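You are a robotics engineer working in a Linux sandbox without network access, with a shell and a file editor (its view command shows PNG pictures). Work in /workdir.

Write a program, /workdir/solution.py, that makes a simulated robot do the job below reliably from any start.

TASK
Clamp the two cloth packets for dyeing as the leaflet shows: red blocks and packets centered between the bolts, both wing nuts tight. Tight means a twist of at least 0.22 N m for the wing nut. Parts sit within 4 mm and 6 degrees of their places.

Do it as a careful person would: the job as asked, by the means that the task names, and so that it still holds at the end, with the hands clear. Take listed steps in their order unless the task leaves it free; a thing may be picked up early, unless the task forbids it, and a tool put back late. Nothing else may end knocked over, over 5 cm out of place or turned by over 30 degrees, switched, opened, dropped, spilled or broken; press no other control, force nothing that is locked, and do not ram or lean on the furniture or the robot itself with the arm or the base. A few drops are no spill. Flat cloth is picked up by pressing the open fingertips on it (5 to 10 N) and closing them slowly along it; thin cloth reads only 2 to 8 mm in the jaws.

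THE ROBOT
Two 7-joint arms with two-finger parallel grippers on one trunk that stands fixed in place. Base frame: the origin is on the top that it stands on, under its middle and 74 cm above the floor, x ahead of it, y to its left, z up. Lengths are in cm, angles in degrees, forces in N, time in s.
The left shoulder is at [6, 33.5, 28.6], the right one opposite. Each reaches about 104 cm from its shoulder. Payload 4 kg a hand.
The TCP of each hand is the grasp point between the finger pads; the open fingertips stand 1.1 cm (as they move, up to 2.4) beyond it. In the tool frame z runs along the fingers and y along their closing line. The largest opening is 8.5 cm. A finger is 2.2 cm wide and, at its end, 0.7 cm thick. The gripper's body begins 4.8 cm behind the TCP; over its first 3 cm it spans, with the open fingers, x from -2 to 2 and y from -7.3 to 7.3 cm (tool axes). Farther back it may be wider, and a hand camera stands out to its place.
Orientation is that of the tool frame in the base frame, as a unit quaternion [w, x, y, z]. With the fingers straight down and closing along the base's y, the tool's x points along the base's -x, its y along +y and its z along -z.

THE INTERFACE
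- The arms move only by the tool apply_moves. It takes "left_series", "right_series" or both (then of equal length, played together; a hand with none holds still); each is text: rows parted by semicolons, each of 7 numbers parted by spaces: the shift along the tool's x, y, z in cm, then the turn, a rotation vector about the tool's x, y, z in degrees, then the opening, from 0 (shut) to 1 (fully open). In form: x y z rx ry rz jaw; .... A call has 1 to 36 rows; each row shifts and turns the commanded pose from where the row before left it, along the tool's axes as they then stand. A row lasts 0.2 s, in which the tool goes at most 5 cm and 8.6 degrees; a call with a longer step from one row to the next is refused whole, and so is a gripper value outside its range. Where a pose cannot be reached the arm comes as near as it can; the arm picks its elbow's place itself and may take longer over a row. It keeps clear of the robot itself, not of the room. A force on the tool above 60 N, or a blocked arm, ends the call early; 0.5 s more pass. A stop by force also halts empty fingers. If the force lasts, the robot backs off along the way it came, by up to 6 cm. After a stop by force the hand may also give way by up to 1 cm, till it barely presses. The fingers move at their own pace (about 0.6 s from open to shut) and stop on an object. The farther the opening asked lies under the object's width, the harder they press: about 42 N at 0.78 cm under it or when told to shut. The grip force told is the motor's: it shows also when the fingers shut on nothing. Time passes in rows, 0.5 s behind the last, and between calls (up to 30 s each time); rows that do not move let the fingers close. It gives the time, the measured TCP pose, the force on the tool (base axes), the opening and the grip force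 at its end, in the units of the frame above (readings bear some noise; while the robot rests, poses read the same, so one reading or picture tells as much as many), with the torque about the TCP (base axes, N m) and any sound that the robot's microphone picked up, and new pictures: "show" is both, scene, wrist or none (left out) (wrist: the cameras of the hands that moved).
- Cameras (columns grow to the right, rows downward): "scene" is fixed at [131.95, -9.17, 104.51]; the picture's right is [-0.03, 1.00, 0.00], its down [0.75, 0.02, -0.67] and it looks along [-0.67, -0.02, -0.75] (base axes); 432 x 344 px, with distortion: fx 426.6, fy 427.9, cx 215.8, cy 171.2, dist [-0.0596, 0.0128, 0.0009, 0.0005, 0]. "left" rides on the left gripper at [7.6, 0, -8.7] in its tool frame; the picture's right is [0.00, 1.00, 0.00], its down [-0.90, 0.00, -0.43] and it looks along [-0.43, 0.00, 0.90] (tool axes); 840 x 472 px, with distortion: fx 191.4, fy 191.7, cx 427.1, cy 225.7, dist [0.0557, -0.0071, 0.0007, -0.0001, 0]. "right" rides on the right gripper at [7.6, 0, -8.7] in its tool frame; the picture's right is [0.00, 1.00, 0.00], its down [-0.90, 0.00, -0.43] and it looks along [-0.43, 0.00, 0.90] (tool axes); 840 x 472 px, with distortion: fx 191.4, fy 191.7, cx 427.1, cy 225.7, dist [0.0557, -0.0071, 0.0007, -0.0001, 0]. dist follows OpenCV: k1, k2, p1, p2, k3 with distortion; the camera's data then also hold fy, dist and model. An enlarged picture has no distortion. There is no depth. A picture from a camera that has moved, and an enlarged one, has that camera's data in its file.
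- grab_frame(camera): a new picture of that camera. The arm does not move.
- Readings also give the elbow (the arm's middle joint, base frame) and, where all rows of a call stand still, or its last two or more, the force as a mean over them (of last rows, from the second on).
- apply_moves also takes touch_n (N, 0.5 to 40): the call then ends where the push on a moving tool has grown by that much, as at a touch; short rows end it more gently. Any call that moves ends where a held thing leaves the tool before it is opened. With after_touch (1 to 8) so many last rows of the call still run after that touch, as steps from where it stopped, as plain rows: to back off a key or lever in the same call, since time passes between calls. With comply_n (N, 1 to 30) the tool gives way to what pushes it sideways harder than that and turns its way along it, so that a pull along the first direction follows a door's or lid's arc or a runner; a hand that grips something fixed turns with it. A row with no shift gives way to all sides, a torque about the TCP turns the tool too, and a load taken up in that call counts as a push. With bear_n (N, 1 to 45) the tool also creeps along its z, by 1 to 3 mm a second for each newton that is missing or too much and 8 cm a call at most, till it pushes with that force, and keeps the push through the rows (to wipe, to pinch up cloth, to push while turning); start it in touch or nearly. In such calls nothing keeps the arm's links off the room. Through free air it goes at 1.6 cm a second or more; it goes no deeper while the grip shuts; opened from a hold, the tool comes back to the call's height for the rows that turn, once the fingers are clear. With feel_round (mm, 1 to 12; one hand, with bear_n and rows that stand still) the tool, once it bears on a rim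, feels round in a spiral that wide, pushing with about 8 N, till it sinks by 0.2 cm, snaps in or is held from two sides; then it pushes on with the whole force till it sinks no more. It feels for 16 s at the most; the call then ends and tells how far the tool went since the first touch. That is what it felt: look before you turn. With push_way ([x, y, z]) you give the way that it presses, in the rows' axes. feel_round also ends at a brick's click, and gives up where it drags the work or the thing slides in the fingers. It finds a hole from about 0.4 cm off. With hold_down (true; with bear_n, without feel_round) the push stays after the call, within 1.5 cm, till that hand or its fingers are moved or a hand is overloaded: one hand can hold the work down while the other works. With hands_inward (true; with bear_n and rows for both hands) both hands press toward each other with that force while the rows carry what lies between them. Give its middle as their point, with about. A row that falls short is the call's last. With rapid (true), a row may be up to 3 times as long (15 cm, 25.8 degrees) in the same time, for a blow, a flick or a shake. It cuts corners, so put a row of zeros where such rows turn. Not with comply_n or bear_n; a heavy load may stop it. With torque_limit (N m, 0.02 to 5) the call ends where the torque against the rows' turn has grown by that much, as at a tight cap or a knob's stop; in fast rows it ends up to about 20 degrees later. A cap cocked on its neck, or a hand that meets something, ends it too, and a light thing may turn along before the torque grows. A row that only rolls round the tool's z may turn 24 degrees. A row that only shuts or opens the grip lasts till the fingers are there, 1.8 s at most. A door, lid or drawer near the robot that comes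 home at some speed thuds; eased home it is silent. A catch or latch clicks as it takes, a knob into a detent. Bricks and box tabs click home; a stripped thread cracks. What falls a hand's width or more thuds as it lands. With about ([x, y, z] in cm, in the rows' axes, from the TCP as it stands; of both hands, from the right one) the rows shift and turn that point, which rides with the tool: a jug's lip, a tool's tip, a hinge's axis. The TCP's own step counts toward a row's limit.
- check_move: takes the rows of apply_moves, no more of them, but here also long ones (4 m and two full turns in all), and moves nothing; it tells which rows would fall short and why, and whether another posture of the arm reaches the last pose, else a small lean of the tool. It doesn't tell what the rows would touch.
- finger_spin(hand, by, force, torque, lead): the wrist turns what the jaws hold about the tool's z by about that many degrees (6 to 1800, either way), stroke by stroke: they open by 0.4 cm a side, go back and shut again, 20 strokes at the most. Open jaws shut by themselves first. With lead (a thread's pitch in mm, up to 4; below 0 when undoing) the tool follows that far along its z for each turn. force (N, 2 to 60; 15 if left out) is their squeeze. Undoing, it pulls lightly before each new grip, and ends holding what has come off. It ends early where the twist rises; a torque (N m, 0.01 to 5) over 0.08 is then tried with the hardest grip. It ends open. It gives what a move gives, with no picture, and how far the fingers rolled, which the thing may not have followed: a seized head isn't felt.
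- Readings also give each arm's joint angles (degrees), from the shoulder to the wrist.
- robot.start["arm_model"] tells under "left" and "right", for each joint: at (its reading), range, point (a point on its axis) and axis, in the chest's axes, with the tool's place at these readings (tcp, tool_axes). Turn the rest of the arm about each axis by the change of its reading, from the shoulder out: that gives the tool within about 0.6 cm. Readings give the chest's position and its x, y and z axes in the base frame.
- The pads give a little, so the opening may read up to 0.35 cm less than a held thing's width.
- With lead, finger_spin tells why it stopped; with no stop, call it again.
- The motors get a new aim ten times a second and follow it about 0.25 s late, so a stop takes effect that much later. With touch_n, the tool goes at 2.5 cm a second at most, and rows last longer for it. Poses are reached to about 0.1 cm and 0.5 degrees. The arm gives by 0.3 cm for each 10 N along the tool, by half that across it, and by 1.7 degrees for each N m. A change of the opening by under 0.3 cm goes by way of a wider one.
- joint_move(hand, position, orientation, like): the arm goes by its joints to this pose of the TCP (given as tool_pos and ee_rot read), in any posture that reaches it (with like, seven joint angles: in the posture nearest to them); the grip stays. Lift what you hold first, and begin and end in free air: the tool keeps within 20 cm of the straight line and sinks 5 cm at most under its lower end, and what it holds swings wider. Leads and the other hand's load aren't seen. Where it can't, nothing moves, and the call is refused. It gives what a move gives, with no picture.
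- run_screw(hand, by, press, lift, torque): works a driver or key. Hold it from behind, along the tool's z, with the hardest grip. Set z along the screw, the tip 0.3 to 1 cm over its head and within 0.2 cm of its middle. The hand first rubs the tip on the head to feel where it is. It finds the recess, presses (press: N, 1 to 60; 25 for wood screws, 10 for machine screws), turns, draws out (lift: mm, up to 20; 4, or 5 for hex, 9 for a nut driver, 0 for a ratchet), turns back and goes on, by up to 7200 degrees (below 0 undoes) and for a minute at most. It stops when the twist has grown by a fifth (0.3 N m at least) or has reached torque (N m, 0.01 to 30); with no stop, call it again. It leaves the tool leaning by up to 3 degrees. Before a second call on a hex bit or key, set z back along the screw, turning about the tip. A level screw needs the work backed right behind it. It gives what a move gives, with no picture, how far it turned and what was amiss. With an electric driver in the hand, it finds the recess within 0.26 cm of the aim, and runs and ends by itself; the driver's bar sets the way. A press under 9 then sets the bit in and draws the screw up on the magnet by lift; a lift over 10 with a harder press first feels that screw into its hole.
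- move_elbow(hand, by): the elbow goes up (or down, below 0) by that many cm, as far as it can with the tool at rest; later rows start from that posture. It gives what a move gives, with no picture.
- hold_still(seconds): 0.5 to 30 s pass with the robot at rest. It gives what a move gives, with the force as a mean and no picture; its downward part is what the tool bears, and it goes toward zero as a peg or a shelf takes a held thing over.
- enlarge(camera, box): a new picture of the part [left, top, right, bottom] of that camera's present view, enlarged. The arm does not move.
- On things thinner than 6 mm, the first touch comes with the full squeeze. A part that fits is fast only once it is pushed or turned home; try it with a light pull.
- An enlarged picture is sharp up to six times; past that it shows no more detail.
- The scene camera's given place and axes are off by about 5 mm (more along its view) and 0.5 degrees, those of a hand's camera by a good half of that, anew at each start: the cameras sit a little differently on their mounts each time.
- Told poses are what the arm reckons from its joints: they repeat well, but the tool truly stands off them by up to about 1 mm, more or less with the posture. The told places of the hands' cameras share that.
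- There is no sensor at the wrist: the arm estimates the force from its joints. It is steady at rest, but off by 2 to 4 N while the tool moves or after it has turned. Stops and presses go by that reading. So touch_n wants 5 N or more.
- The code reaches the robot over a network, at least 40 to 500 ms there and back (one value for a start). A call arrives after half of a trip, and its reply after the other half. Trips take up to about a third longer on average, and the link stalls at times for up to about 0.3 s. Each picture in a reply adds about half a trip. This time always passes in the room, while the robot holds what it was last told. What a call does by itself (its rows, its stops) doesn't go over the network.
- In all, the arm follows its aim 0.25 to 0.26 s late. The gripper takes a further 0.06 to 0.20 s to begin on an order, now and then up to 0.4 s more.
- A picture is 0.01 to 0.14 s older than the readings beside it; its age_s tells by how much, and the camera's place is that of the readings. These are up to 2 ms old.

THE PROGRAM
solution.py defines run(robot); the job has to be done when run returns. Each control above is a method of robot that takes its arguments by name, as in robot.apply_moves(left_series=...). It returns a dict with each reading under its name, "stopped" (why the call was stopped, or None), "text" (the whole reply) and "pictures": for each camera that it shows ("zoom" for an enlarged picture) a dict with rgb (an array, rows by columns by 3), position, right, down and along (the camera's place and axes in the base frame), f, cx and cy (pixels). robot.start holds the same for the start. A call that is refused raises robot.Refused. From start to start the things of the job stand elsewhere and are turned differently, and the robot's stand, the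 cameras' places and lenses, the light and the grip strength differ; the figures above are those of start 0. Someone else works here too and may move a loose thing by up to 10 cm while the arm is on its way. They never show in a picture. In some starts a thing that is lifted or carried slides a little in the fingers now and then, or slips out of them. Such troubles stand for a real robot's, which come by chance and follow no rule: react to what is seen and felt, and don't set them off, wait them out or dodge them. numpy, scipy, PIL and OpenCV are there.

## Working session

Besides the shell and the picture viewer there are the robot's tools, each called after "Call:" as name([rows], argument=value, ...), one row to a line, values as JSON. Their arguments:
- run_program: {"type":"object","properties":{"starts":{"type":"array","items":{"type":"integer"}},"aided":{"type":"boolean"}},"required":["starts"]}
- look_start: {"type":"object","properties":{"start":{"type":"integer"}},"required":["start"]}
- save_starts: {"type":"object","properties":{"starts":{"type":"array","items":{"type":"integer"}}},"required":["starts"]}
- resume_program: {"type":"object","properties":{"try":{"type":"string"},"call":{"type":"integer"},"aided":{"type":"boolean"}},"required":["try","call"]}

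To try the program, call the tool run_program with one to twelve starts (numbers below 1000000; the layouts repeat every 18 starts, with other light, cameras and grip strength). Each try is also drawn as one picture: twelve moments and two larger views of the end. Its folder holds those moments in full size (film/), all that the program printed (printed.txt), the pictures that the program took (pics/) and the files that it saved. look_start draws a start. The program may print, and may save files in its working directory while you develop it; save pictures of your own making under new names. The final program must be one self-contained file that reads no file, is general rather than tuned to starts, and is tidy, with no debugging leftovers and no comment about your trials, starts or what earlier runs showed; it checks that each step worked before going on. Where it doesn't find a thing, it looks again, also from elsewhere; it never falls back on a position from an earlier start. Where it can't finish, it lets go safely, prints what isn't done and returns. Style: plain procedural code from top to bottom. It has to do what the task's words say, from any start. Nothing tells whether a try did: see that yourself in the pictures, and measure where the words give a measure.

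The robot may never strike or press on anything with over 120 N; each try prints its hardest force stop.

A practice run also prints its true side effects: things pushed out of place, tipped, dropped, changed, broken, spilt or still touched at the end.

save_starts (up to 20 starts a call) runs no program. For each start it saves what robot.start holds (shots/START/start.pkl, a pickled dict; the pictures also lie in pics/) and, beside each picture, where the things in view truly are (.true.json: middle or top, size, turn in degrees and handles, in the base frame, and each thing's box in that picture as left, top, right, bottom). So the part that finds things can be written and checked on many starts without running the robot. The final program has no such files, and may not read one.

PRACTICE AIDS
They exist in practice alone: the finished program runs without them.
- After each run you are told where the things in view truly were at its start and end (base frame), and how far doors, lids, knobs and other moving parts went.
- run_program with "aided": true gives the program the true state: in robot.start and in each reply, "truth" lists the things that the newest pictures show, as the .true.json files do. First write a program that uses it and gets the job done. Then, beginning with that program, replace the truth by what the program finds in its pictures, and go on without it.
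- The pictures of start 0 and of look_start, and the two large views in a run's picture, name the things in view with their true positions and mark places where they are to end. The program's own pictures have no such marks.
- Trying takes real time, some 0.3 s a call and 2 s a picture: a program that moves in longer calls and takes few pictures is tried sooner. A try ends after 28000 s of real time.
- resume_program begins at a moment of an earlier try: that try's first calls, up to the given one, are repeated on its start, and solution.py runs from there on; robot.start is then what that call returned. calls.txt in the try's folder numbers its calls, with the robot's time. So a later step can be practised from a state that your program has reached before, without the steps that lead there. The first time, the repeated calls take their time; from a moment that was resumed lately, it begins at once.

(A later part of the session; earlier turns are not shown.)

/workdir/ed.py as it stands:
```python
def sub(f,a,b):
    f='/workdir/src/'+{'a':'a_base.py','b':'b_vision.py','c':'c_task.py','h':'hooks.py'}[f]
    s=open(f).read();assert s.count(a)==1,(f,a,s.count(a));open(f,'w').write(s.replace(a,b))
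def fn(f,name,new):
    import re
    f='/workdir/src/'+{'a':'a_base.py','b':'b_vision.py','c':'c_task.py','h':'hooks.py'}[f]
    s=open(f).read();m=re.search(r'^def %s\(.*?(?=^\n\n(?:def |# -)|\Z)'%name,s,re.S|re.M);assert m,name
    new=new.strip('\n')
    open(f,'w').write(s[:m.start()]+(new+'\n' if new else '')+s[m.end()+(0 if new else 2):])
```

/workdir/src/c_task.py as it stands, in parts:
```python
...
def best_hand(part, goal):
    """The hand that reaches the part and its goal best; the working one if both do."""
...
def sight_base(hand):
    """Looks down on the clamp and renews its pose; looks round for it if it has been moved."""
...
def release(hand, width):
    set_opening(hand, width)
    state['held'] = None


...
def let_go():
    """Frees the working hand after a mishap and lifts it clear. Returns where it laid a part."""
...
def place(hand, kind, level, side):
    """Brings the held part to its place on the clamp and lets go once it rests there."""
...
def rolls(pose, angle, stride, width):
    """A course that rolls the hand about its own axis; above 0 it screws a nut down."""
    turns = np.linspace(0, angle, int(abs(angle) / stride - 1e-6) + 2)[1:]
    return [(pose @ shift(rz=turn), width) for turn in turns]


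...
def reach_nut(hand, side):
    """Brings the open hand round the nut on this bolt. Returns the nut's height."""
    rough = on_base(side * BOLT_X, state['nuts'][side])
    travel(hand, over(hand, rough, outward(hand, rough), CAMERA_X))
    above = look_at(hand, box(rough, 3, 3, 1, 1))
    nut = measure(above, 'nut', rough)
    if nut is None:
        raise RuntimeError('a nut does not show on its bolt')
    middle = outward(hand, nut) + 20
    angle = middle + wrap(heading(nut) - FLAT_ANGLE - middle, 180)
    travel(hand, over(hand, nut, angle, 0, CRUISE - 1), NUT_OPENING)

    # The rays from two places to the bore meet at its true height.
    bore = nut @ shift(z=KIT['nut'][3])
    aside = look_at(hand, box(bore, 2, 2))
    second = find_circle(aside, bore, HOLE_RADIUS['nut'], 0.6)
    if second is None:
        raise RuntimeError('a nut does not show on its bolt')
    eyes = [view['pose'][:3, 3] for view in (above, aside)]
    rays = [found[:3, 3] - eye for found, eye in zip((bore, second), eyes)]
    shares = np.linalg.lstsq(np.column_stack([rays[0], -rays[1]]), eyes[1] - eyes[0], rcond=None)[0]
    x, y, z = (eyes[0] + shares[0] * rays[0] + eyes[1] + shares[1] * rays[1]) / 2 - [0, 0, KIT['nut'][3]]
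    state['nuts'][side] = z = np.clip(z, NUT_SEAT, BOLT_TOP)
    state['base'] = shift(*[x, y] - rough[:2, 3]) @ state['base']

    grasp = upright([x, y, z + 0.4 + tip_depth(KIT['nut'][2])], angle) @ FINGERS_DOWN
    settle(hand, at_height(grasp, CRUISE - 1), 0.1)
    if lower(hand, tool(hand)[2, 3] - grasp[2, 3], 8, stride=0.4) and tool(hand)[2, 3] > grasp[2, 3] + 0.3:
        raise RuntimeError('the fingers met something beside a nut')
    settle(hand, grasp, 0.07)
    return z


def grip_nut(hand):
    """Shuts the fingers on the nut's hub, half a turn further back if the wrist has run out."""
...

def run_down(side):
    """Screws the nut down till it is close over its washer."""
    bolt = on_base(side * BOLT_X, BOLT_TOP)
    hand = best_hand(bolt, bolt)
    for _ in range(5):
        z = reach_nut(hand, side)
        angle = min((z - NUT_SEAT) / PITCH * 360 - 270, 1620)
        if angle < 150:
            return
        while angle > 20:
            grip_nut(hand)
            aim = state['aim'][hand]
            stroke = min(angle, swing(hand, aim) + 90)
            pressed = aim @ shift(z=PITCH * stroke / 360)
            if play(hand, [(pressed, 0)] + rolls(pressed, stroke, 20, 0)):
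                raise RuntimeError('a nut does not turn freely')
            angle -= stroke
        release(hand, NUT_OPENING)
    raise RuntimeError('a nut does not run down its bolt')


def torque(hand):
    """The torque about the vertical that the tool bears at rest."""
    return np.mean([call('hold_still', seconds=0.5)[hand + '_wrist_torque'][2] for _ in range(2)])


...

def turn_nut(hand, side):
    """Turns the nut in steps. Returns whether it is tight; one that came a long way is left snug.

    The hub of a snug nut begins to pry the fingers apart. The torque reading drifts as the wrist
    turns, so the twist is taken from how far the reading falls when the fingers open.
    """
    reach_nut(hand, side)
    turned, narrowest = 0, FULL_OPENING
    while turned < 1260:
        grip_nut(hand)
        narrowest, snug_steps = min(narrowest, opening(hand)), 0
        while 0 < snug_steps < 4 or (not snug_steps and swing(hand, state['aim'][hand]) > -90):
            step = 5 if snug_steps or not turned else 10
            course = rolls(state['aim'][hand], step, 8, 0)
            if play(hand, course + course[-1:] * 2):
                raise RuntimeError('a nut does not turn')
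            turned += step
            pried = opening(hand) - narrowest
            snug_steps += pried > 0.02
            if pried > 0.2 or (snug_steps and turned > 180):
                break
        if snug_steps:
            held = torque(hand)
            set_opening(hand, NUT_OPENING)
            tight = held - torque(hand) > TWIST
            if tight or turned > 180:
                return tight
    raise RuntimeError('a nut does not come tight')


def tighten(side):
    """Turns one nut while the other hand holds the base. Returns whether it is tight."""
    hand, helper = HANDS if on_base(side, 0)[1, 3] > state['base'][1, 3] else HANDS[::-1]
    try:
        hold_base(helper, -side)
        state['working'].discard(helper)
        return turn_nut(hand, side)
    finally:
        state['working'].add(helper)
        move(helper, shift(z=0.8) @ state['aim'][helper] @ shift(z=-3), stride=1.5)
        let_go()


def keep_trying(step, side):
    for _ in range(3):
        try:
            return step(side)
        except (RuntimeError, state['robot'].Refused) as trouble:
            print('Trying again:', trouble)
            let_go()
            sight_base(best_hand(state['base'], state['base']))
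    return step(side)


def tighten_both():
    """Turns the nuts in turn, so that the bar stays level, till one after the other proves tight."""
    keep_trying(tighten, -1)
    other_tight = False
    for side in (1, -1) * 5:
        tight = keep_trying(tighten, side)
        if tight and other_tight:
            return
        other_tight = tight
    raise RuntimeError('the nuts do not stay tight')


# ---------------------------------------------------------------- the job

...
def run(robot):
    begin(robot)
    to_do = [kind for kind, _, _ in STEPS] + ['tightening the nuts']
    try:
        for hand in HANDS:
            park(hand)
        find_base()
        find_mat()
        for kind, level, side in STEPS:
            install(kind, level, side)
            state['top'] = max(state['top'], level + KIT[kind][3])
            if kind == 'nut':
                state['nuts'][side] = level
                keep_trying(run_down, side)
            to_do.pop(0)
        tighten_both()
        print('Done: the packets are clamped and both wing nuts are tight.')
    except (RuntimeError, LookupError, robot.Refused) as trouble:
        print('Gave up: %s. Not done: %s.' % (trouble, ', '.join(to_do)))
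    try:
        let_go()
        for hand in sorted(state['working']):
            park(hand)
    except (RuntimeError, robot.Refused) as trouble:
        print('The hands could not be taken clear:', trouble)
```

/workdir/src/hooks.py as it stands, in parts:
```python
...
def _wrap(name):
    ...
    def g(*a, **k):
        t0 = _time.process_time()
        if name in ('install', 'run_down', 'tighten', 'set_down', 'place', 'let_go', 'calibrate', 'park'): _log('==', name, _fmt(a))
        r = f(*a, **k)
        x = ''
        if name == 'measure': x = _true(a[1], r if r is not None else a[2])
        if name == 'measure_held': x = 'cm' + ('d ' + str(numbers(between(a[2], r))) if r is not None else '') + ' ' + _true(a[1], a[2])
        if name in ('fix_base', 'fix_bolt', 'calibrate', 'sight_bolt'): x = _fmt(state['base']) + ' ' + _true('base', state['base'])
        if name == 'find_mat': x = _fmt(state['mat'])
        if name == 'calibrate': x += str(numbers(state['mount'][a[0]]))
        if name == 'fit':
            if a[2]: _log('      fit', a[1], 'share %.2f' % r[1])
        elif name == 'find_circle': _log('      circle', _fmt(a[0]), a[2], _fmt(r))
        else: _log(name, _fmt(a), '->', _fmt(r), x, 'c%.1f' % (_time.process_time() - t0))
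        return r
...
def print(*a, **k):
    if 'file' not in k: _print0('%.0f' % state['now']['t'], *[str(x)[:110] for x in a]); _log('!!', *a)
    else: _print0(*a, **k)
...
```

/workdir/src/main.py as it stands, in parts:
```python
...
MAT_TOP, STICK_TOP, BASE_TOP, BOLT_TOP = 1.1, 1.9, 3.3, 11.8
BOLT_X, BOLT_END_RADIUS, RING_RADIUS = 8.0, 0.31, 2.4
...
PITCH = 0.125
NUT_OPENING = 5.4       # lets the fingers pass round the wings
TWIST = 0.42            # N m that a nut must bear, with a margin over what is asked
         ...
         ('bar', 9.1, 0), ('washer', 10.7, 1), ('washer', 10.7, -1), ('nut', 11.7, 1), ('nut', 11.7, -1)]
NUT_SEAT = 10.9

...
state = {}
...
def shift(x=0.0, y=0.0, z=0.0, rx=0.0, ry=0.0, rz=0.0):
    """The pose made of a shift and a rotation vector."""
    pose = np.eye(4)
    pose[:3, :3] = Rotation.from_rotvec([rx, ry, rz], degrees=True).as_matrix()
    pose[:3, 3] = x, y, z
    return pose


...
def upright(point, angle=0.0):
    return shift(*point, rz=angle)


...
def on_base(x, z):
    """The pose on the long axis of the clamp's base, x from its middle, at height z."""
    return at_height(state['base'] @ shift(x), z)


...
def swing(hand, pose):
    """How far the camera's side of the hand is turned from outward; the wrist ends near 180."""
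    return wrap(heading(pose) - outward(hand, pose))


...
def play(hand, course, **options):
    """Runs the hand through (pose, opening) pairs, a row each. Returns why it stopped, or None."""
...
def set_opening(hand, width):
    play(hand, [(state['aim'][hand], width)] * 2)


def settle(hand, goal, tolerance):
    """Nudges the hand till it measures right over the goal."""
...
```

```bash
cd /workdir && cat > nz.py <<'E'
"""true nut heights from yaw and rounded z, against reach_nut's estimates"""
import sys,re,glob,numpy as np
for d in sorted(glob.glob('/workdir/runs/'+sys.argv[1]+'*')):
    N={};est=[];last=None;on=False
    for l in open(d+'/log.txt'):
        if '== run_down' in l: on=True
        if 'truth' in l and on:
            for m in re.finditer(r'ng nut\((\S+) (\S+) (\S+) y(\S+) t(\S+)\)',l):
                x,y,z,a,t=map(float,m.groups())
                if 11.5<z<12.6 and t<2:
                    k=[k for k in N if abs(k[0]-x)+abs(k[1]-y)<4];k=k[0] if k else (x,y)
                    h=N.setdefault(k,[])
                    if h: a=h[-1][0]-((h[-1][0]-a+100)%360-100)
                    h.append((a,z,float(l.split()[0])))
        m=re.search(r'measure \(view\d+ nut .*TRUE \[(\S+), (\S+),',l)
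        if m: last=(float(m[1]),float(m[2]))
        m=re.search(r'reach_nut \((\w+) (\S+)\) -> (\S+)',l)
        if m:
            k=[k for k in N if abs(k[0]-last[0])+abs(k[1]-last[1])<4]
            if k: est.append((k[0],len(N[k[0]])-1,m[1][0]+m[2],float(m[3])))
    print(d[-3:],end=' ')
    for k,h in N.items():
        h=np.array(h);r=h[:,1]-h[:,0]*0.125/360;r=r[h[:,1]<12.25]
        if not len(r): continue
        lo,hi=np.percentile(r,99)-0.05,np.percentile(r,1)+0.05;z0=(lo+hi)/2
        print('| ±%.2f'%((hi-lo)/2),*['%s %.2f(%+.2f)'%(n,z0+h[i,0]*0.125/360-1.05,e-(z0+h[i,0]*0.125/360-1.05)) for kk,i,n,e in est if kk==k and h[i,1]<12.25],'end %.2f'%(z0+h[-1,0]*0.125/360-1.05),end=' ')
    print()
E
python3 nz.py 025; python3 nz.py 021
```

```text
360 | ±0.01 l1 10.98(-0.03) l1 10.97(+0.03) end 10.94 | ±-0.01 l-1 10.98(+0.04) r-1 10.98(+0.07) r-1 10.80(+0.10) end 10.79 
364 | ±-0.01 l1 11.00(-0.05) l1 11.02(-0.11) l1 10.90(+0.00) end 10.90 | ±-0.02 l-1 11.00(-0.03) r-1 11.00(+0.07) r-1 10.87(+0.03) r-1 10.81(+0.09) end 10.81 
365 | ±-0.02 r1 11.02(-0.03) l1 11.03(-0.10) l1 10.98(-0.08) end 10.97 | ±-0.02 r-1 11.06(+0.07) r-1 10.92(+0.04) r-1 10.92(-0.02) r-1 10.80(+0.10) end 10.79 
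367 | ±0.02 l1 11.05(-0.01) l1 11.07(+0.04) end 11.02 | ±-0.01 l-1 10.99(-0.04) r-1 10.99(+0.03) r-1 10.74(+0.20) end 10.73 
368 | ±-0.01 l1 10.98(+0.06) l1 11.00(+0.07) l1 10.91(+0.06) end 10.88 | ±-0.00 l-1 10.98(+0.00) r-1 10.98(-0.05) r-1 10.85(+0.05) r-1 10.84(+0.07) r-1 10.85(+0.05) end 10.85 
369 | ±0.01 l1 10.97(+0.07) l1 10.99(+0.06) l1 10.93(+0.03) end 10.92 | ±-0.01 l-1 11.04(-0.04) r-1 11.04(+0.05) r-1 10.80(+0.13) end 10.79 
370 | ±-0.02 l1 11.04(-0.02) l1 11.09(+0.05) l1 11.05(-0.06) end 10.90 | ±-0.03 l-1 11.01(-0.03) r-1 11.01(+0.03) r-1 10.81(+0.09) end 10.83 
371 | ±0.01 l1 10.98(+0.08) l1 10.91(-0.01) end 10.91 
372 | ±-0.00 l1 10.99(+0.10) l1 10.90(+0.00) l1 10.90(+0.02) end 10.89 | ±-0.01 l-1 11.02(+0.09) l-1 10.90(+0.05) r-1 10.90(+0.00) r-1 10.86(+0.10) end 10.86 
374 | ±0.01 l1 10.98(+0.00) end 10.98 
376 | ±-0.01 r1 11.03(+0.01) l1 11.03(+0.04) l1 11.02(-0.01) l1 10.92(+0.00) end 10.87 | ±-0.01 r-1 10.99(-0.07) r-1 10.99(-0.06) r-1 10.82(+0.08) r-1 10.86(+0.04) end 10.85 
377 | ±0.01 l1 10.98(-0.00) l1 10.99(+0.03) l1 10.93(+0.09) end 10.91 | ±-0.02 l-1 11.01(-0.02) r-1 11.01(+0.00) r-1 10.84(+0.06) end 10.83 
rt1 | ±0.01 end 10.93 | ±0.00 end 10.77 
rt2 | ±0.02 end 10.97 | ±0.00 end 10.80 
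rt3 | ±-0.00 end 10.90 | ±0.00 end 10.87 
rt6 | ±0.02 end 10.97 | ±-0.00 end 10.87 
```

```bash
cd /workdir && for s in 364 368; do T=$(grep -m1 '== tighten' runs/025_start$s/log.txt | awk '{print $1+70}'); python3 nl.py runs/025_start$s/log.txt $T 2000 | grep -v 'w5\.\|w0.0' | sed 's/ Fz[^ ]*//; s/ z1[0-9.]*//; s/  c0.0 |//' | cut -c1-80 | awk '{k=$NF; if (k!=p || $0 ~ /torque|==|!!/ || $4!="w1.44") print; p=k}' | head -75; echo; done
```

```text
677 r h83.5 w1.43 T0.01 | -102 106 b88 88t0 51.4,-4.9
679 r h73.7 w1.43 T-0.02 | -102 96 b88 88t0 51.4,-4.9
680 r h63.5 w1.43 T0.0 | -102 86 b88 88t0 51.4,-4.9
682 r h53.5 w1.43 T0.16 | -102 76 b88 88t0 51.4,-4.9
683 r h43.5 w1.43 T-0.03 | -102 66 b88 88t0 51.4,-4.9
684 r h33.7 w1.43 T0.04 | -102 56 b88 88t0 51.4,-4.9
686 r h23.7 w1.43 T-0.01 | -102 46 b88 88t0 51.4,-4.9
687 r h13.4 w1.43 T-0.04 | -102 36 b88 89t1 51.4,-4.9
688 r h3.7 w1.43 T0.04 | -102 26 b88 89t1 51.4,-4.9
690 r h-6.4 w1.43 T0.15 | -102 16 b88 89t1 51.4,-4.9
691 r h-16.2 w1.43 T-0.11 | -102 6 b88 89t1 51.4,-4.9
693 r h-26.5 w1.43 T-0.02 | -102 -4 b88 89t1 51.4,-4.9
694 r h-36.5 w1.43 T-0.01 | -102 -14 b88 89t1 51.4,-4.9
696 r h-46.1 w1.43 T0.03 | -102 -23 b88 89t1 51.4,-4.9
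697 r h-56.5 w1.43 T0.1 | -102 -34 b88 89t1 51.4,-4.9
698 r h-66.4 w1.43 T0.03 | -102 -44 b88 89t1 51.4,-4.9
704 r h113.7 w1.43 T-0.3 | -102 -44 b88 89t1 51.4,-4.9
705 r h103.6 w1.43 T0.06 | -102 -54 b88 89t1 51.4,-4.9
706 r h93.8 w1.43 T0.01 | -102 -63 b88 89t1 51.4,-4.9
708 r h83.8 w1.43 T-0.08 | -102 -73 b88 89t1 51.4,-4.9
709 r h73.7 w1.43 T-0.07 | -102 -83 b88 89t1 51.4,-4.9
711 r h63.9 w1.43 T0.07 | -102 -93 b88 89t1 51.4,-4.9
712 r h53.6 w1.43 T0.15 | -100 -103 b88 89t1 51.4,-4.9
714 r h44.0 w1.43 T0.26 | -98 -112 b88 89t1 51.4,-4.9
715 r h33.7 w1.43 T0.03 | -93 -123 b88 89t1 51.4,-4.9
716 r h23.9 w1.43 T0.07 | -87 -133 b88 89t1 51.4,-4.9
718 r h13.9 w1.43 T0.26 | -78 -143 b88 89t1 51.4,-4.9
719 r h3.6 w1.43 T0.14 | -74 -153 b88 89t1 51.4,-4.9
721 r h-6.4 w1.43 T0.15 | -67 -163 b88 88t1 51.4,-4.9
722 r h-16.1 w1.43 T0.17 | -64 -172 b88 88t1 51.4,-4.9
724 r h-26.2 w1.43 T-0.05 | -61 178 b88 88t1 51.4,-4.9
725 r h-35.7 w1.43 T0.28 | -57 169 b88 88t1 51.4,-4.9
726 r h-45.5 w1.47 T0.42 | -56 160 b88 88t1 51.4,-4.9
728 torque (right) -> 0.32 
732 torque (right) -> 0.00 
735 l z8.82 h-1.3 w1.47 T-0.24 | 
737 == tighten (1) | 
763 l h-54.0 w1.43 T0.06 | -31 -170 b88 88t1 51.4,-4.1
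764 l h-58.7 w1.43 T0.19 | -36 -169 b88 88t1 51.4,-4.1
765 l h-69.0 w1.43 T0.13 | -46 -169 b88 88t1 51.4,-4.1
767 l h-78.9 w1.43 T0.12 | 
768 l h-88.9 w1.43 T0.09 | -65 -169 b88 88t1 51.4,-4.1
770 l h-98.9 w1.43 T0.12 | -75 -169 b88 88t1 51.4,-4.1
771 l h-108.7 w1.43 T0.1 | -85 -169 b88 88t1 51.4,-4.1
772 l h-118.9 w1.43 T0.19 | -95 -169 b88 88t1 51.4,-4.1
774 l h-128.7 w1.43 T0.27 | -105 -164 b88 88t1 51.4,-4.1
779 l h51.1 w1.43 T0.06 | -105 -149 b88 88t1 51.4,-4.1
780 l h41.1 w1.43 T0.09 | -115 -147 b88 88t1 51.4,-4.1
782 l h31.2 w1.43 T0.12 | -125 -143 b88 88t1 51.4,-4.1
783 l h21.3 w1.43 T0.11 | -135 -132 b88 88t1 51.4,-4.1
784 l h11.1 w1.43 T0.24 | -145 -124 b88 88t1 51.4,-4.1
786 l h1.0 w1.43 T0.24 | -155 -109 b88 88t1 51.4,-4.1
787 l h-8.9 w1.43 T0.16 | -165 -103 b88 88t1 51.4,-4.1
789 l h-19.0 w1.43 T0.19 | -175 -92 b88 88t1 51.4,-4.1
790 l h-29.0 w1.43 T0.11 | 175 -78 b88 87t1 51.4,-4.1
792 l h-38.6 w1.43 T0.1 | 165 -63 b88 87t0 51.4,-4.1
794 l h-48.8 w1.43 T0.08 | 155 -57 b88 87t0 51.4,-4.1
795 l h-58.8 w1.43 T0.13 | 145 -51 b88 87t0 51.4,-4.1
797 l h-68.9 w1.43 T0.08 | 134 -43 b88 87t0 51.4,-4.1
798 l h-79.0 w1.43 T0.01 | 124 -35 b88 87t0 51.4,-4.1
799 l h-88.9 w1.43 T0.04 | 114 -28 b88 87t0 51.4,-4.1
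801 l h-99.0 w1.43 T0.1 | 104 -22 b88 87t0 51.4,-4.1
802 l h-109.0 w1.43 T0.05 | 94 -16 b88 87t0 51.4,-4.1
804 l h-119.1 w1.43 T0.04 | 84 -9 b88 87t0 51.4,-4.1
805 l h-128.7 w1.43 T0.08 | 75 -2 b88 87t0 51.4,-4.1
811 l h51.3 w1.43 T0.0 | 74 5 b88 87t0 51.4,-4.1
812 l h41.0 w1.43 T0.14 | 64 9 b88 87t0 51.4,-4.1
814 l h31.1 w1.43 T0.15 | 54 12 b88 87t0 51.4,-4.1
815 l h21.0 w1.43 T0.03 | 44 12 b88 87t0 51.4,-4.1
817 l h11.3 w1.43 T0.19 | 34 13 b88 87t0 51.4,-4.1
818 l h0.9 w1.43 T-0.01 | 24 13 b88 87t0 51.4,-4.1
820 l h-8.9 w1.43 T0.1 | 14 14 b88 87t0 51.4,-4.1
821 l h-18.9 w1.43 T0.19 | 4 14 b88 87t0 51.4,-4.1
822 l h-29.0 w1.43 T0.14 | -5 14 b88 87t0 51.4,-4.1
824 l h-38.9 w1.43 T0.24 | -15 14 b88 87t0 51.4,-4.1

649 r h95.8 w1.44 T0.1 | 43 -61 b90 -91t0 51.5,-4.8
686 r h55.5 w1.44 T0.0 | 43 79 b90 -91t1 51.5,-4.7
694 r h5.6 w1.44 T0.09 | 65 29 b90 -91t1 51.5,-4.6
696 r h-14.3 w1.44 T0.02 | 82 9 b90 -91t1 51.5,-4.7
699 r h-34.2 w1.44 T0.07 | 92 -10 b90 -91t1 51.3,-4.5
701 r h-44.0 w1.44 T0.07 | 87 -20 b90 -91t1 51.3,-4.4
702 r h-54.2 w1.48 T0.13 | 79 -29 b90 -91t1 51.3,-4.3
704 torque (right) -> 0.11 
708 torque (right) -> -0.03 
711 l z8.68 h-0.8 w1.48 T0.13 | 
713 == tighten (1) | 
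737 l h52.6 w1.44 T-0.06 | 76 18 b90 -92t1 51.3,-4.3
740 l h32.8 w1.44 T-0.11 | 57 34 b90 -92t1 51.3,-4.2
741 l h22.8 w1.44 T-0.1 | 57 40 b90 -92t1 51.2,-4.2
744 l h2.7 w1.44 T-0.02 | 26 61 b90 -92t1 51.3,-4.2
751 l h-47.4 w1.44 T-0.14 | -24 99 b90 -92t1 51.3,-4.1
759 l h-97.3 w1.44 T-0.32 | -74 131 b90 -92t0 51.2,-4.1
780 l h-17.4 w1.44 T-0.05 | -175 -168 b89 -91t0 51.3,-4.1
788 l h-77.1 w1.48 T0.02 | 128 -164 b89 -91t0 51.3,-4.1
790 torque (left) -> -0.01 
794 torque (left) -> -0.12 
798 r z8.91 h-0.7 w1.48 T-0.05 | 
799 == tighten (-1) | 
828 r h-11.1 w1.48 T0.21 | 
829 r h-16.1 w1.48 T0.32 | 127 -170 b89 -91t0 51.3,-4.1
831 r h-21.1 w1.48 T0.24 | 127 -175 b89 -92t0 51.3,-4.1
832 r h-25.9 w1.48 T0.32 | 127 180 b88 -92t0 51.3,-4.1
834 torque (right) -> 0.23 
838 torque (right) -> 0.08 
839 r h-26.2 w1.48 T0.18 | 127 177 b88 -92t0 51.2,-4.0
841 r h-35.9 w1.48 T0.22 | 127 169 b88 -92t0 51.1,-4.0
842 r h-41.0 w1.48 T0.24 | 128 164 b88 -92t1 51.1,-4.0
843 r h-45.8 w1.48 T0.29 | 128 160 b88 -92t1 51.1,-4.0
848 r h-66.0 w1.44 T0.18 | 134 138 b88 -92t1 51.2,-4.0
854 r h-91.0 w1.48 T0.14 | 133 114 b88 -92t1 51.3,-4.0
857 torque (right) -> 0.12 
860 torque (right) -> 0.08 
865 r h88.5 w3.96 T0.06 | -139 169 b88 -92t0 51.3,-4.0
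868 l z8.69 h-1.3 w1.48 T0.05 | 
872 !! Trying again: the fingers did not close well on a nut | 
885 == tighten (-1) | 
909 r h-14.6 w1.44 T0.03 | -138 -172 b88 -92t0 51.3,-4.0
910 r h-24.7 w1.44 T0.02 | -138 178 b88 -92t0 51.2,-4.0
912 r h-34.6 w1.44 T0.03 | 
913 r h-44.5 w1.44 T0.15 | -141 159 b88 -92t0 51.2,-4.0
917 r h-74.5 w1.44 T0.25 | -173 130 b88 -93t0 51.2,-3.9
923 r h105.5 w3.96 T0.18 | 169 -161 b88 -93t0 51.1,-3.9
926 l z8.98 h-2.0 w1.48 T0.06 | 
929 !! Trying again: the fingers did not close well on a nut | 
938 == tighten (-1) | 
957 r h8.9 w1.44 T0.04 | 168 -148 b88 -93t0 51.1,-3.9
974 r h114.2 w1.44 T0.17 | 147 136 b86 -94t1 51.1,-3.8
976 r h94.0 w1.44 T0.12 | 156 118 b87 -94t1 51.2,-3.9
981 r h64.4 w1.44 T0.06 | 164 89 b87 -94t1 51.1,-3.9
986 r h24.2 w1.51 T0.31 | 150 51 b87 -94t2 51.1,-3.9
988 r h20.2 w1.69 T0.22 | 146 50 b86 -95t2 51.1,-3.8
990 torque (right) -> 0.48 
995 torque (right) -> -0.22 
997 l z8.67 h-2.5 w1.48 T0.05 | -168 163 b84 -96t0 50.7,-3.6
1000 == tighten (1) | 
1022 l h-15.2 w1.44 T-0.15 | -173 -168 b84 -96t0 50.7,-3.6
1035 l h-99.2 w1.51 T0.13 | 107 -158 b84 -96t0 50.7,-3.6
1036 l h-103.8 w1.73 T0.53 | 107 -159 b84 -97t0 50.8,-3.6
1039 torque (left) -> 0.46 
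1042 torque (left) -> -0.22 
1047 r z8.71 h-5.2 w1.48 T-0.14 | 
1048 !! Done: the packets are clamped and both wing nuts are tight. | 
```

```bash
cd /workdir && sed -i 's/^        print(.| ±%.2f.%((hi-lo)\/2),/        print("ph %.3f"%((z0+B*0.125\/360)%0.125),end=" ");print("| ±%.2f"%((hi-lo)\/2),/; s/^        m=re.search(r.measure \\(view/        m=re.search(r"p base\\(\\S+ \\S+ \\S+ y(\\S+)",l)\n        if m and not on: B=float(m[1])\n&/' nz.py && python3 nz.py 025 | sed 's/| ±[^ ]* \([lr]-\?1 [0-9.]*\)[^e]*end [0-9.]*/\1/g'; grep -h "'bear_n': 4" -A1 -B2 runs/025_start36[0579]/log.txt | grep -v 'truth\|--' | cut -c1-130 | head -30
```

```text
360 ph 0.026 l1 10.98 ph 0.101 l-1 10.98 
364 ph 0.112 l1 11.00 ph 0.068 l-1 11.00 
365 ph 0.050 r1 11.02 ph 0.124 r-1 11.06 
367 ph 0.054 l1 11.05 ph 0.051 l-1 10.99 
368 ph 0.050 l1 10.98 ph 0.108 l-1 10.98 
369 ph 0.022 l1 10.97 ph 0.098 l-1 11.04 
370 ph 0.000 l1 11.04 ph 0.016 l-1 11.01 
371 ph 0.107 l1 10.98 
372 ph 0.040 l1 10.99 ph 0.060 l-1 11.02 
374 ph 0.087 l1 10.98 
376 ph 0.037 r1 11.03 ph 0.114 r-1 10.99 
377 ph 0.035 l1 10.98 ph 0.125 l-1 11.01 
 293.3    #172 l 17 {'touch_n': 6} D[49.17 4.55 14.29|h90.6 t0.3] w 1.44 F [0.6, 2.3, 2.0] Tz -0.11 J 28 37 -9 86 6 57 -129 stoppe
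 300.2    #173 l 32 {'bear_n': 4} D[49.20 4.56 14.21|h-159.3 t0.3] w 1.44 F [-0.9, 0.6, -0.1] Tz -0.03 J 1 54 -64 85 49 72 89  
 449.0    #247 l 16 {'touch_n': 6} D[37.80 -6.50 14.40|h73.5 t0.4] w 1.44 F [0.4, 1.2, 0.6] Tz 0.03 J 79 42 48 89 -34 64 -97 stopp
 456.0    #248 l 32 {'bear_n': 4} D[37.78 -6.51 14.34|h-177.1 t0.5] w 1.44 F [-0.3, 1.5, 1.7] Tz -0.05 J 37 38 -23 88 16 57 113  
 337.8    #198 r 17 {'touch_n': 6} D[48.33 -10.96 14.18|h152.3 t0.5] w 1.44 F [-1.3, -1.0, -0.2] Tz 0.32 J 5 37 -35 94 24 56 104 s
 344.7    #199 r 32 {'bear_n': 4} D[48.34 -11.03 14.06|h-97.9 t0.3] w 1.44 F [-8.1, 0.7, 3.0] Tz -0.18 J 47 35 31 96 -21 55 -107  
 463.3    #255 r 16 {'touch_n': 6} D[59.60 -22.26 14.19|h136.1 t0.1] w 1.44 F [1.4, -1.1, 1.1] Tz 0.03 J -0 42 -20 79 16 62 113 st
 470.2    #256 r 32 {'bear_n': 4} D[59.60 -22.38 14.10|h-114.1 t0.5] w 1.44 F [-2.7, 0.0, 4.3] Tz -0.06 J 33 44 40 81 -30 65 -102 
 291.0    #160 l 16 {'touch_n': 6} D[51.53 3.06 14.29|h90.4 t0.4] w 1.44 F [0.8, 0.3, 2.0] Tz 0.23 J 52 43 34 80 -25 65 -105 stopp
 298.0    #161 l 32 {'bear_n': 4} D[51.55 3.07 14.19|h-159.9 t0.4] w 1.44 F [-2.5, 2.6, 4.1] Tz -0.09 J 17 44 -31 78 24 64 108  
 440.1    #222 l 18 {'touch_n': 6} D[51.29 -12.92 14.18|h78.8 t0.2] w 1.44 F [0.6, 0.0, 0.1] Tz 0.06 J 52 54 18 51 -15 76 -116 sto
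 447.2    #223 l 32 {'bear_n': 4} D[51.36 -12.90 14.11|h-171.1 t0.2] w 1.44 F [-3.6, 0.1, 2.7] Tz -0.39 J 34 58 -32 50 28 78 113  
 355.6    #200 l 17 {'touch_n': 6} D[52.62 8.38 13.94|h96.2 t0.1] w 1.44 F [-1.5, 0.6, 1.2] Tz 0.06 J 37 39 15 84 -11 58 -115 stop
 362.7    #201 l 32 {'bear_n': 4} D[52.74 8.18 13.86|h-153.8 t0.8] w 1.44 F [-0.9, 3.1, 2.8] Tz -0.03 J 3 47 -47 83 36 65 98  
 540.9    #282 l 17 {'touch_n': 6} D[41.42 -2.85 14.15|h79.1 t0.2] w 1.44 F [-1.1, 1.3, -0.7] Tz 0.08 J 76 44 53 90 -38 65 -93 sto
 547.9    #283 l 32 {'bear_n': 4} D[41.45 -2.84 14.04|h-170.9 t0.3] w 1.44 F [-1.8, -0.8, 5.1] Tz -0.16 J 34 37 -18 89 13 56 115  
```

```bash
cd /workdir && cat > /tmp/e.py <<'E'
import sys; sys.path.insert(0,'/workdir')
from ed import *
fn('c','turn_nut','''def turn_nut(hand, side, most):
    """Turns the nut in steps, by this angle at the most. Returns whether it is tight.

    The torque reading drifts as the wrist turns, so the twist is taken from how far the reading
    falls when the fingers open.
    """
    reach_nut(hand, side)
    step = 15
    while step > 0:
        grip_nut(hand)
        play(hand, rolls(state['aim'][hand], step, 2.5, 0), torque_limit=TWIST + 0.2)
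        held = torque(hand)
        set_opening(hand, NUT_OPENING)
        twist = held - torque(hand)
        if twist > TWIST:
            return True
        most -= step
        step = min(most, 20 if twist > 0.15 else 35)
    return False
''')
sub('c','def tighten(side):','def tighten(side, most):')
sub('c','return turn_nut(hand, side)','return turn_nut(hand, side, most)')
fn('c','keep_trying','''def keep_trying(step, *arguments):
    for _ in range(3):
        try:
            return step(*arguments)
        except (RuntimeError, state['robot'].Refused) as trouble:
            print('Trying again:', trouble)
            let_go()
            sight_base(best_hand(state['base'], state['base']))
    return step(*arguments)
''')
fn('c','tighten_both','''def tighten_both():
    """Turns the nuts in turn till one after the other proves tight.

    Neither may run far ahead: a tilted bar squeezes the upper block out of its place.
    """
    other_tight = False
    for index, side in enumerate((-1, 1) * 8):
        tight = keep_trying(tighten, side, 120 if index else 60)
        if tight and other_tight:
            return
        other_tight = tight
    raise RuntimeError('the nuts do not come tight')
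''')
fn('c','run_down','''def run_down(side):
    """Screws the nut down till it is just over its washer, counting the turns."""
    bolt = on_base(side * BOLT_X, BOLT_TOP)
    hand = best_hand(bolt, bolt)
    for _ in range(4):
        reach_nut(hand, side)
        angle = (state['nuts'][side] - NUT_LOW) / PITCH * 360
        if angle < 10:
            return
        while angle > 5:
            grip_nut(hand)
            aim = state['aim'][hand]
            stroke = min(angle, swing(hand, aim) + 90)
            pressed = aim @ shift(z=PITCH * stroke / 360)
            if play(hand, [(pressed, 0)] + rolls(pressed, stroke, 20, 0)):
                raise RuntimeError('a nut does not turn freely')
            state['nuts'][side] -= PITCH * stroke / 360
            angle -= stroke
        release(hand, NUT_OPENING)
    raise RuntimeError('a nut does not run down its bolt')
''')
sub('c','''    state['nuts'][side] = z = np.clip(z, NUT_SEAT, BOLT_TOP)
''','''    if abs(z - state['nuts'][side]) > 0.22:
        state['nuts'][side] = np.clip(z, NUT_LOW, BOLT_TOP)
''')
sub('c',"upright([x, y, z + 0.4 + tip_depth","upright([x, y, state['nuts'][side] + 0.4 + tip_depth")
sub('c','''    # The rays from two places to the bore meet at its true height.''','''    # The rays from two places meet at the bore. Its height only checks the count of the turns.''')
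sub('c','''    """Brings the open hand round the nut on this bolt. Returns the nut's height."""''','''    """Brings the open hand round the nut on this bolt."""''')
sub('c','''    settle(hand, grasp, 0.07)
    return z
''','''    settle(hand, grasp, 0.07)
''')
sub('c',"state['nuts'][side] = level","state['nuts'][side] = NUT_STARTED")
sub('a',"NUT_SEAT = 10.9","NUT_STARTED, NUT_LOW = 11.56, 10.94     # a nut's height once the thread has taken it, and over its washer")
sub('h',"        if name == 'find_mat'","        if name == 'reach_nut': x = str(state['nuts'])\n        if name == 'find_mat'")
E
python3 /tmp/e.py; grep -n NUT_SEAT src/*.py | grep -v main; f() { grep -v 'spot\|fit\|truth' runs/025_start$1/log.txt | awk -v a=$2 -v b=$3 '$1>a && $1<b' | sed 's/ J .*//; s/ c[0-9.]*$//' | cut -c1-170; }; f 360 392 425; echo; f 364 430 470
```

```text
 392.8    #208 l 9  D[49.29 4.54 16.80|h20.7 t0.3] w 5.36 F [1.1, -0.6, -0.3] Tz 0.18
 392.8       circle view209 0.425 [49.68 4.71 12.72|h43.5 t0.0]
 395.1    #210 l 8 {'touch_n': 8} D[49.30 4.47 13.77|h20.7 t0.3] w 5.36 F [-0.9, 0.2, -0.8] Tz -0.09
 395.9    #211 l 1  D[49.31 4.55 13.81|h21.1 t0.3] w 5.36 F [0.5, -0.4, 0.1] Tz -0.17
 395.9 reach_nut (left 1) -> 10.95 
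 395.9 run_down (1) -> None 
 395.9 == install (nut 11.70 -1)
 400.7    #213 l 17  D[48.89 45.61 32.65|h15.1 t0.5] w 5.36 F [0.1, 1.2, -0.2] Tz -0.12
 404.2    #214 r 11  D[49.89 -20.24 18.06|h16.6 t0.3] w 3.76 F [-1.3, 0.2, 0.6] Tz -0.06
 404.2       circle view215 0.425 [56.80 -20.03 1.10|h0.0 t0.0]
 404.2 measure (view215 nut [57.68 -19.68 0.00|h0.0 t0.0]) -> [56.80 -20.03 -0.00|h45.5 t0.0] TRUE [49.3, 4.6, 12.0] y43.0 t0 z11.0
 404.2 plan_grasp (right nut [56.80 -20.03 -0.00|h45.5 t0.0] view215) -> (D[56.80 -20.03 2.62|h23.0 t0.0] 3.14) 
 406.3    #216 r 6  D[56.67 -20.04 6.16|h23.0 t0.4] w 3.16 F [-1.7, 1.3, 1.3] Tz -0.08
 406.3       circle view217 0.425 None
 406.3 measure (view217 nut [56.80 -20.03 -0.00|h45.5 t0.0]) -> None TRUE [49.3, 4.6, 12.0] y43.0 t0 z11.0
 406.3 !! Trying again: the nut is no longer where it was
 406.3 == let_go ()
 408.4    #218 r 3  D[56.67 -20.06 17.96|h23.0 t0.2] w 3.16 F [-1.3, 0.8, 0.9] Tz -0.17
 408.4 let_go () -> None 
 411.6    #220 r 5  D[62.66 -10.53 18.02|h21.9 t0.3] w 3.16 F [-2.2, 0.9, 0.6] Tz -0.05
 411.6       circle view221 0.425 [72.30 -4.65 1.10|h0.0 t0.0]
 411.6 measure (view221 nut [71.98 -5.48 0.00|h0.0 t0.0]) -> [72.30 -4.65 0.00|h47.9 t0.0] TRUE [66.1, 14.5, 2.2] y-179.0 t0 z1.1
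 413.0    #222 r 3  D[65.15 -7.61 18.01|h23.3 t0.1] w 3.16 F [-0.8, 0.1, 0.5] Tz 0.04
 413.0       circle view223 0.425 [72.42 -4.43 1.10|h0.0 t0.0]
 413.0 measure (view223 nut [72.00 -5.35 0.00|h0.0 t0.0]) -> [72.42 -4.43 0.00|h43.8 t0.0] TRUE [66.1, 14.5, 2.2] y-179.0 t0 z1.1
 413.0 plan_grasp (right nut [72.42 -4.43 0.00|h43.8 t0.0] view223) -> (D[72.24 -4.50 2.69|h21.3 t6.0] 3.14) 
 415.2    #224 r 6  D[72.02 -4.46 6.20|h21.5 t5.8] w 3.16 F [-0.6, 1.0, 0.3] Tz -0.1
 415.2       circle view225 0.425 None
 415.2 measure (view225 nut [72.42 -4.43 0.00|h43.8 t0.0]) -> None TRUE [66.1, 14.5, 2.2] y-179.0 t0 z1.1
 415.2 !! Trying again: the nut is no longer where it was
 415.2 == let_go ()
 416.6    #226 r 3  D[72.09 -4.50 18.08|h21.4 t5.9] w 3.16 F [0.1, 1.2, -0.4] Tz -0.02
 416.6 let_go () -> None 
 421.9    #228 r 15  D[48.68 -45.32 33.00|h-14.6 t0.3] w 3.16 F [-0.1, -0.2, 0.2] Tz 0.04
 424.8    #229 l 12  D[59.03 16.77 17.85|h-17.4 t0.4] w 5.36 F [0.3, 0.7, -0.1] Tz -0.02
 424.8       circle view230 0.425 [66.17 14.46 2.20|h0.0 t0.0]
 424.8 measure (view230 nut [66.18 14.42 1.10|h0.0 t0.0]) -> [66.17 14.46 1.10|h0.9 t0.0] TRUE [66.1, 14.5, 2.2] y-179.0 t0 z1.1
 424.8 plan_grasp (left nut [66.17 14.46 1.10|h0.9 t0.0] view230) -> (D[66.17 14.46 3.72|h-21.6 t0.0] 3.14) 

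 434.4    #227 l 17  D[49.07 45.60 32.69|h14.9 t0.3] w 5.37 F [-0.9, -3.2, 1.2] Tz -0.03
 436.9    #228 r 9  D[65.96 -46.91 18.08|h-12.6 t0.3] w 3.85 F [0.7, -1.1, 0.4] Tz 0.06
 436.9       circle view229 0.425 [74.31 -47.81 1.10|h0.0 t0.0]
 436.9 measure (view229 nut [74.68 -48.69 0.00|h0.0 t0.0]) -> [74.31 -47.81 0.00|h89.9 t0.0] TRUE [51.6, 3.0, 12.0] y-102.0 t0 z11.0
 436.9 plan_grasp (right nut [74.31 -47.81 0.00|h89.9 t0.0] view229) -> (D[74.31 -47.81 2.62|h67.4 t0.0] 3.14) 
 440.8    #230 r 14  D[74.17 -47.82 6.14|h67.4 t0.1] w 3.17 F [-0.6, -0.7, -1.4] Tz -0.06
 440.8       circle view231 0.425 None
 440.8 measure (view231 nut [74.31 -47.81 0.00|h89.9 t0.0]) -> None TRUE [51.6, 3.0, 12.0] y-102.0 t0 z11.0
 440.8 !! Trying again: the nut is no longer where it was
 440.8 == let_go ()
 442.4    #232 r 3  D[74.16 -47.77 18.06|h67.4 t0.2] w 3.17 F [-0.2, 0.2, 0.4] Tz -0.12
 442.4 let_go () -> None 
 446.0    #234 r 10  D[67.09 -29.82 18.00|h3.3 t0.3] w 3.17 F [-0.4, -0.3, -0.3] Tz 0.0
 446.0       circle view235 0.425 None
 446.0 measure (view235 nut [74.78 -28.49 0.00|h0.0 t0.0]) -> None TRUE [51.6, 3.0, 12.0] y-102.0 t0 z11.0
 446.0       circle view235 0.425 None
 446.0 measure (view235 nut [74.68 -30.99 0.00|h0.0 t0.0]) -> None TRUE [51.6, 3.0, 12.0] y-102.0 t0 z11.0
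 446.0       circle view235 0.425 None
 446.0 measure (view235 nut [74.78 -26.09 0.00|h0.0 t0.0]) -> None TRUE [51.6, 3.0, 12.0] y-102.0 t0 z11.0
 448.0    #236 r 5  D[67.12 -39.90 17.99|h-6.0 t0.3] w 3.17 F [-0.6, 0.5, 1.0] Tz 0.0
 448.0       circle view237 0.425 [74.31 -40.18 1.10|h0.0 t0.0]
 448.0 measure (view237 nut [74.68 -41.09 0.00|h0.0 t0.0]) -> [74.31 -40.18 0.00|h-89.9 t0.0] TRUE [51.6, 3.0, 12.0] y-102.0 t0 z11.0
 448.0 plan_grasp (right nut [74.31 -40.18 0.00|h-89.9 t0.0] view237) -> (D[74.31 -40.18 2.62|h67.6 t0.0] 3.14) 
 451.6    #238 r 13  D[74.14 -40.21 6.05|h67.6 t0.1] w 3.17 F [0.5, -0.9, -1.2] Tz -0.16
 451.6       circle view239 0.425 [75.19 -39.23 1.10|h-89.9 t0.0]
 451.6 measure (view239 nut [74.31 -40.18 0.00|h-89.9 t0.0]) -> [75.19 -39.23 0.00|h89.0 t0.0] TRUE [51.6, 3.0, 12.0] y-102.0 t0 z11.0
 451.6 !! Trying again: the nut is no longer where it was
 451.6 == let_go ()
 453.1    #240 r 3  D[74.15 -40.13 18.04|h67.6 t0.1] w 3.17 F [-0.6, 0.1, 0.1] Tz 0.02
 453.1 let_go () -> None 
 456.4    #242 r 9  D[67.19 -23.11 17.94|h9.6 t0.3] w 3.17 F [0.6, 0.1, 0.4] Tz -0.01
 456.4       circle view243 0.425 None
 456.4 measure (view243 nut [74.68 -20.89 0.00|h0.0 t0.0]) -> None TRUE [51.6, 3.0, 12.0] y-102.0 t0 z11.0
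 456.4       circle view243 0.425 None
 456.4 measure (view243 nut [74.68 -18.49 0.00|h0.0 t0.0]) -> None TRUE [51.6, 3.0, 12.0] y-102.0 t0 z11.0
 456.4       circle view243 0.425 None
 456.4 measure (view243 nut [74.78 -25.69 0.00|h0.0 t0.0]) -> None TRUE [51.6, 3.0, 12.0] y-102.0 t0 z11.0
 458.4    #244 r 5  D[67.06 -33.27 18.04|h0.3 t0.1] w 3.17 F [0.0, -0.4, -1.6] Tz 0.04
 458.4       circle view245 0.425 None
 458.4 measure (view245 nut [74.68 -33.49 0.00|h0.0 t0.0]) -> None TRUE [51.6, 3.0, 12.0] y-102.0 t0 z11.0
 458.4       circle view245 0.425 [74.32 -31.95 1.10|h0.0 t0.0]
 458.4 measure (view245 nut [74.78 -31.09 0.00|h0.0 t0.0]) -> [74.32 -31.95 0.00|h-89.2 t0.0] TRUE [51.6, 3.0, 12.0] y-102.0 t0 z11.0
 458.4 plan_grasp (right nut [74.32 -31.95 0.00|h-89.2 t0.0] view245) -> (D[74.32 -31.95 2.62|h68.3 t0.0] 3.14) 
 462.1    #246 r 13  D[74.22 -31.89 6.14|h68.4 t0.1] w 3.17 F [-0.6, 1.0, -0.1] Tz 0.03
 462.1       circle view247 0.425 None
 462.1 measure (view247 nut [74.32 -31.95 0.00|h-89.2 t0.0]) -> None TRUE [51.6, 3.0, 12.0] y-102.0 t0 z11.0
 462.1 !! Trying again: the nut is no longer where it was
 462.1 == let_go ()
 463.5    #248 r 3  D[74.20 -31.86 17.96|h68.4 t0.0] w 3.17 F [-0.5, -0.3, -0.3] Tz -0.03
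 463.5 let_go () -> None 
 466.7    #250 r 9  D[67.43 -15.89 18.00|h15.7 t0.2] w 3.17 F [-0.6, -0.9, -0.1] Tz -0.04
 466.7       circle view251 0.425 None
 466.7 measure (view251 nut [74.68 -13.29 0.00|h0.0 t0.0]) -> None TRUE [51.6, 3.0, 12.0] y-102.0 t0 z11.0
 466.7       circle view251 0.425 None
 466.7 measure (view251 nut [74.68 -15.79 0.00|h0.0 t0.0]) -> None TRUE [51.6, 3.0, 12.0] y-102.0 t0 z11.0
 466.7       circle view251 0.425 None
 466.7 measure (view251 nut [74.68 -10.89 0.00|h0.0 t0.0]) -> None TRUE [51.6, 3.0, 12.0] y-102.0 t0 z11.0
 468.3    #252 r 3  D[67.38 -17.79 18.01|h14.3 t0.1] w 3.17 F [0.4, 0.1, -1.1] Tz -0.06
 468.3       circle view253 0.425 None
 468.3 measure (view253 nut [74.68 -15.79 0.00|h0.0 t0.0]) -> None TRUE [51.6, 3.0, 12.0] y-102.0 t0 z11.0
 468.3       circle view253 0.425 None
 468.3 measure (view253 nut [74.78 -18.19 0.00|h0.0 t0.0]) -> None TRUE [51.6, 3.0, 12.0] y-102.0 t0 z11.0
 468.3       circle view253 0.425 None
 468.3 measure (view253 nut [74.68 -13.29 0.00|h0.0 t0.0]) -> None TRUE [51.6, 3.0, 12.0] y-102.0 t0 z11.0
```

```bash
cd /workdir && cat rp.py mont.py
```

```text
import sys,pickle,json,glob,os;sys.path.insert(0,'/workdir/src')
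import main;from main import *
from PIL import Image
import mont
np.set_printoptions(precision=2,suppress=True,linewidth=200)
N={'block': 'resist block', 'white packet': 'cloth packet', 'yellow packet': 'cloth packet', 'bar': 'clamp bar', 'washer': 'steel washer', 'nut': 'wing nut', 'base': 'clamp base'}
_c={}
def recs(run):
    if run not in _c:
        d=glob.glob(f'/workdir/runs/{run}*')[0];R=pickle.load(open(d+'/rec.pkl','rb'))
        F=sorted(glob.glob(d+'/pics/*.json'),key=lambda f:int(os.path.basename(f).split('_')[0]));F=[f for f in F if 'true' not in f and not os.path.basename(f).startswith('000')]
        R=[r for r in R if r['n']];assert len(R)==len(F),(len(R),len(F))
        for r,f in zip(R,F): r['file']=f[:-4]+'png'
        _c[run]=(d,{r['n']:r for r in R})
    return _c[run]
def load(run,n,off=0):
    d,R=recs(run);r=R[n]
    state.update(pickle.loads(r['st']));state['now']=r['now']
    f=r['file']
    v=as_view(dict(r['pic'],rgb=np.array(Image.open(f).convert('RGB'))),r['camera']);v['cam']=r['camera'];return v
COL={'mat':(0,0,255),'white':(255,255,255),'wood':(160,90,30),'yellow':(255,255,0),'red':(255,0,0)}
def labels(v):
    return np.uint8(np.clip(sum(v[k][...,None]*np.array(c) for k,c in COL.items()),0,255))
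def draw(v,pose,kind,img=None,col=(0,255,0)):
    img=np.uint8(v['rgb']).copy() if img is None else img
    P,_=outline(v,pose,bodies(kind),holes(kind))
    for x,y in project(v,transform(pose,P)): cv2.circle(img,(int(x*8),int(y*8)),10,col,-1,cv2.LINE_AA,3)
    return img
def true(kind,near):
    T=[t for t in state['now'].get('truth') or [] if t['name']==N[kind]]
    return min(T,key=lambda t:np.linalg.norm(np.array(t['centre'])-near[:3,3])) if T else None
import sys,glob,numpy as np
from PIL import Image,ImageDraw
def mont(files,cols,out='/workdir/view/a.png',scale=1,label=True):
    a=[Image.open(f).convert('RGB') if isinstance(f,str) else Image.fromarray(f) for f in files]
    a=[i.resize((int(i.width*scale),int(i.height*scale)),Image.LANCZOS) if scale!=1 else i for i in a]
    w=max(i.width for i in a);h=max(i.height for i in a);rows=-(-len(a)//cols)
    M=Image.new('RGB',(w*cols,h*rows));D=ImageDraw.Draw(M)
    for k,i in enumerate(a):
        M.paste(i,(k%cols*w,k//cols*h))
        if label and isinstance(files[k],str): D.text((k%cols*w+2,k//cols*h+2),files[k].replace('runs/','')[-40:],fill=(255,255,0))
    M.save(out)
if __name__=='__main__':
    mont(sys.argv[3:],int(sys.argv[1]),scale=float(sys.argv[2]))
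```

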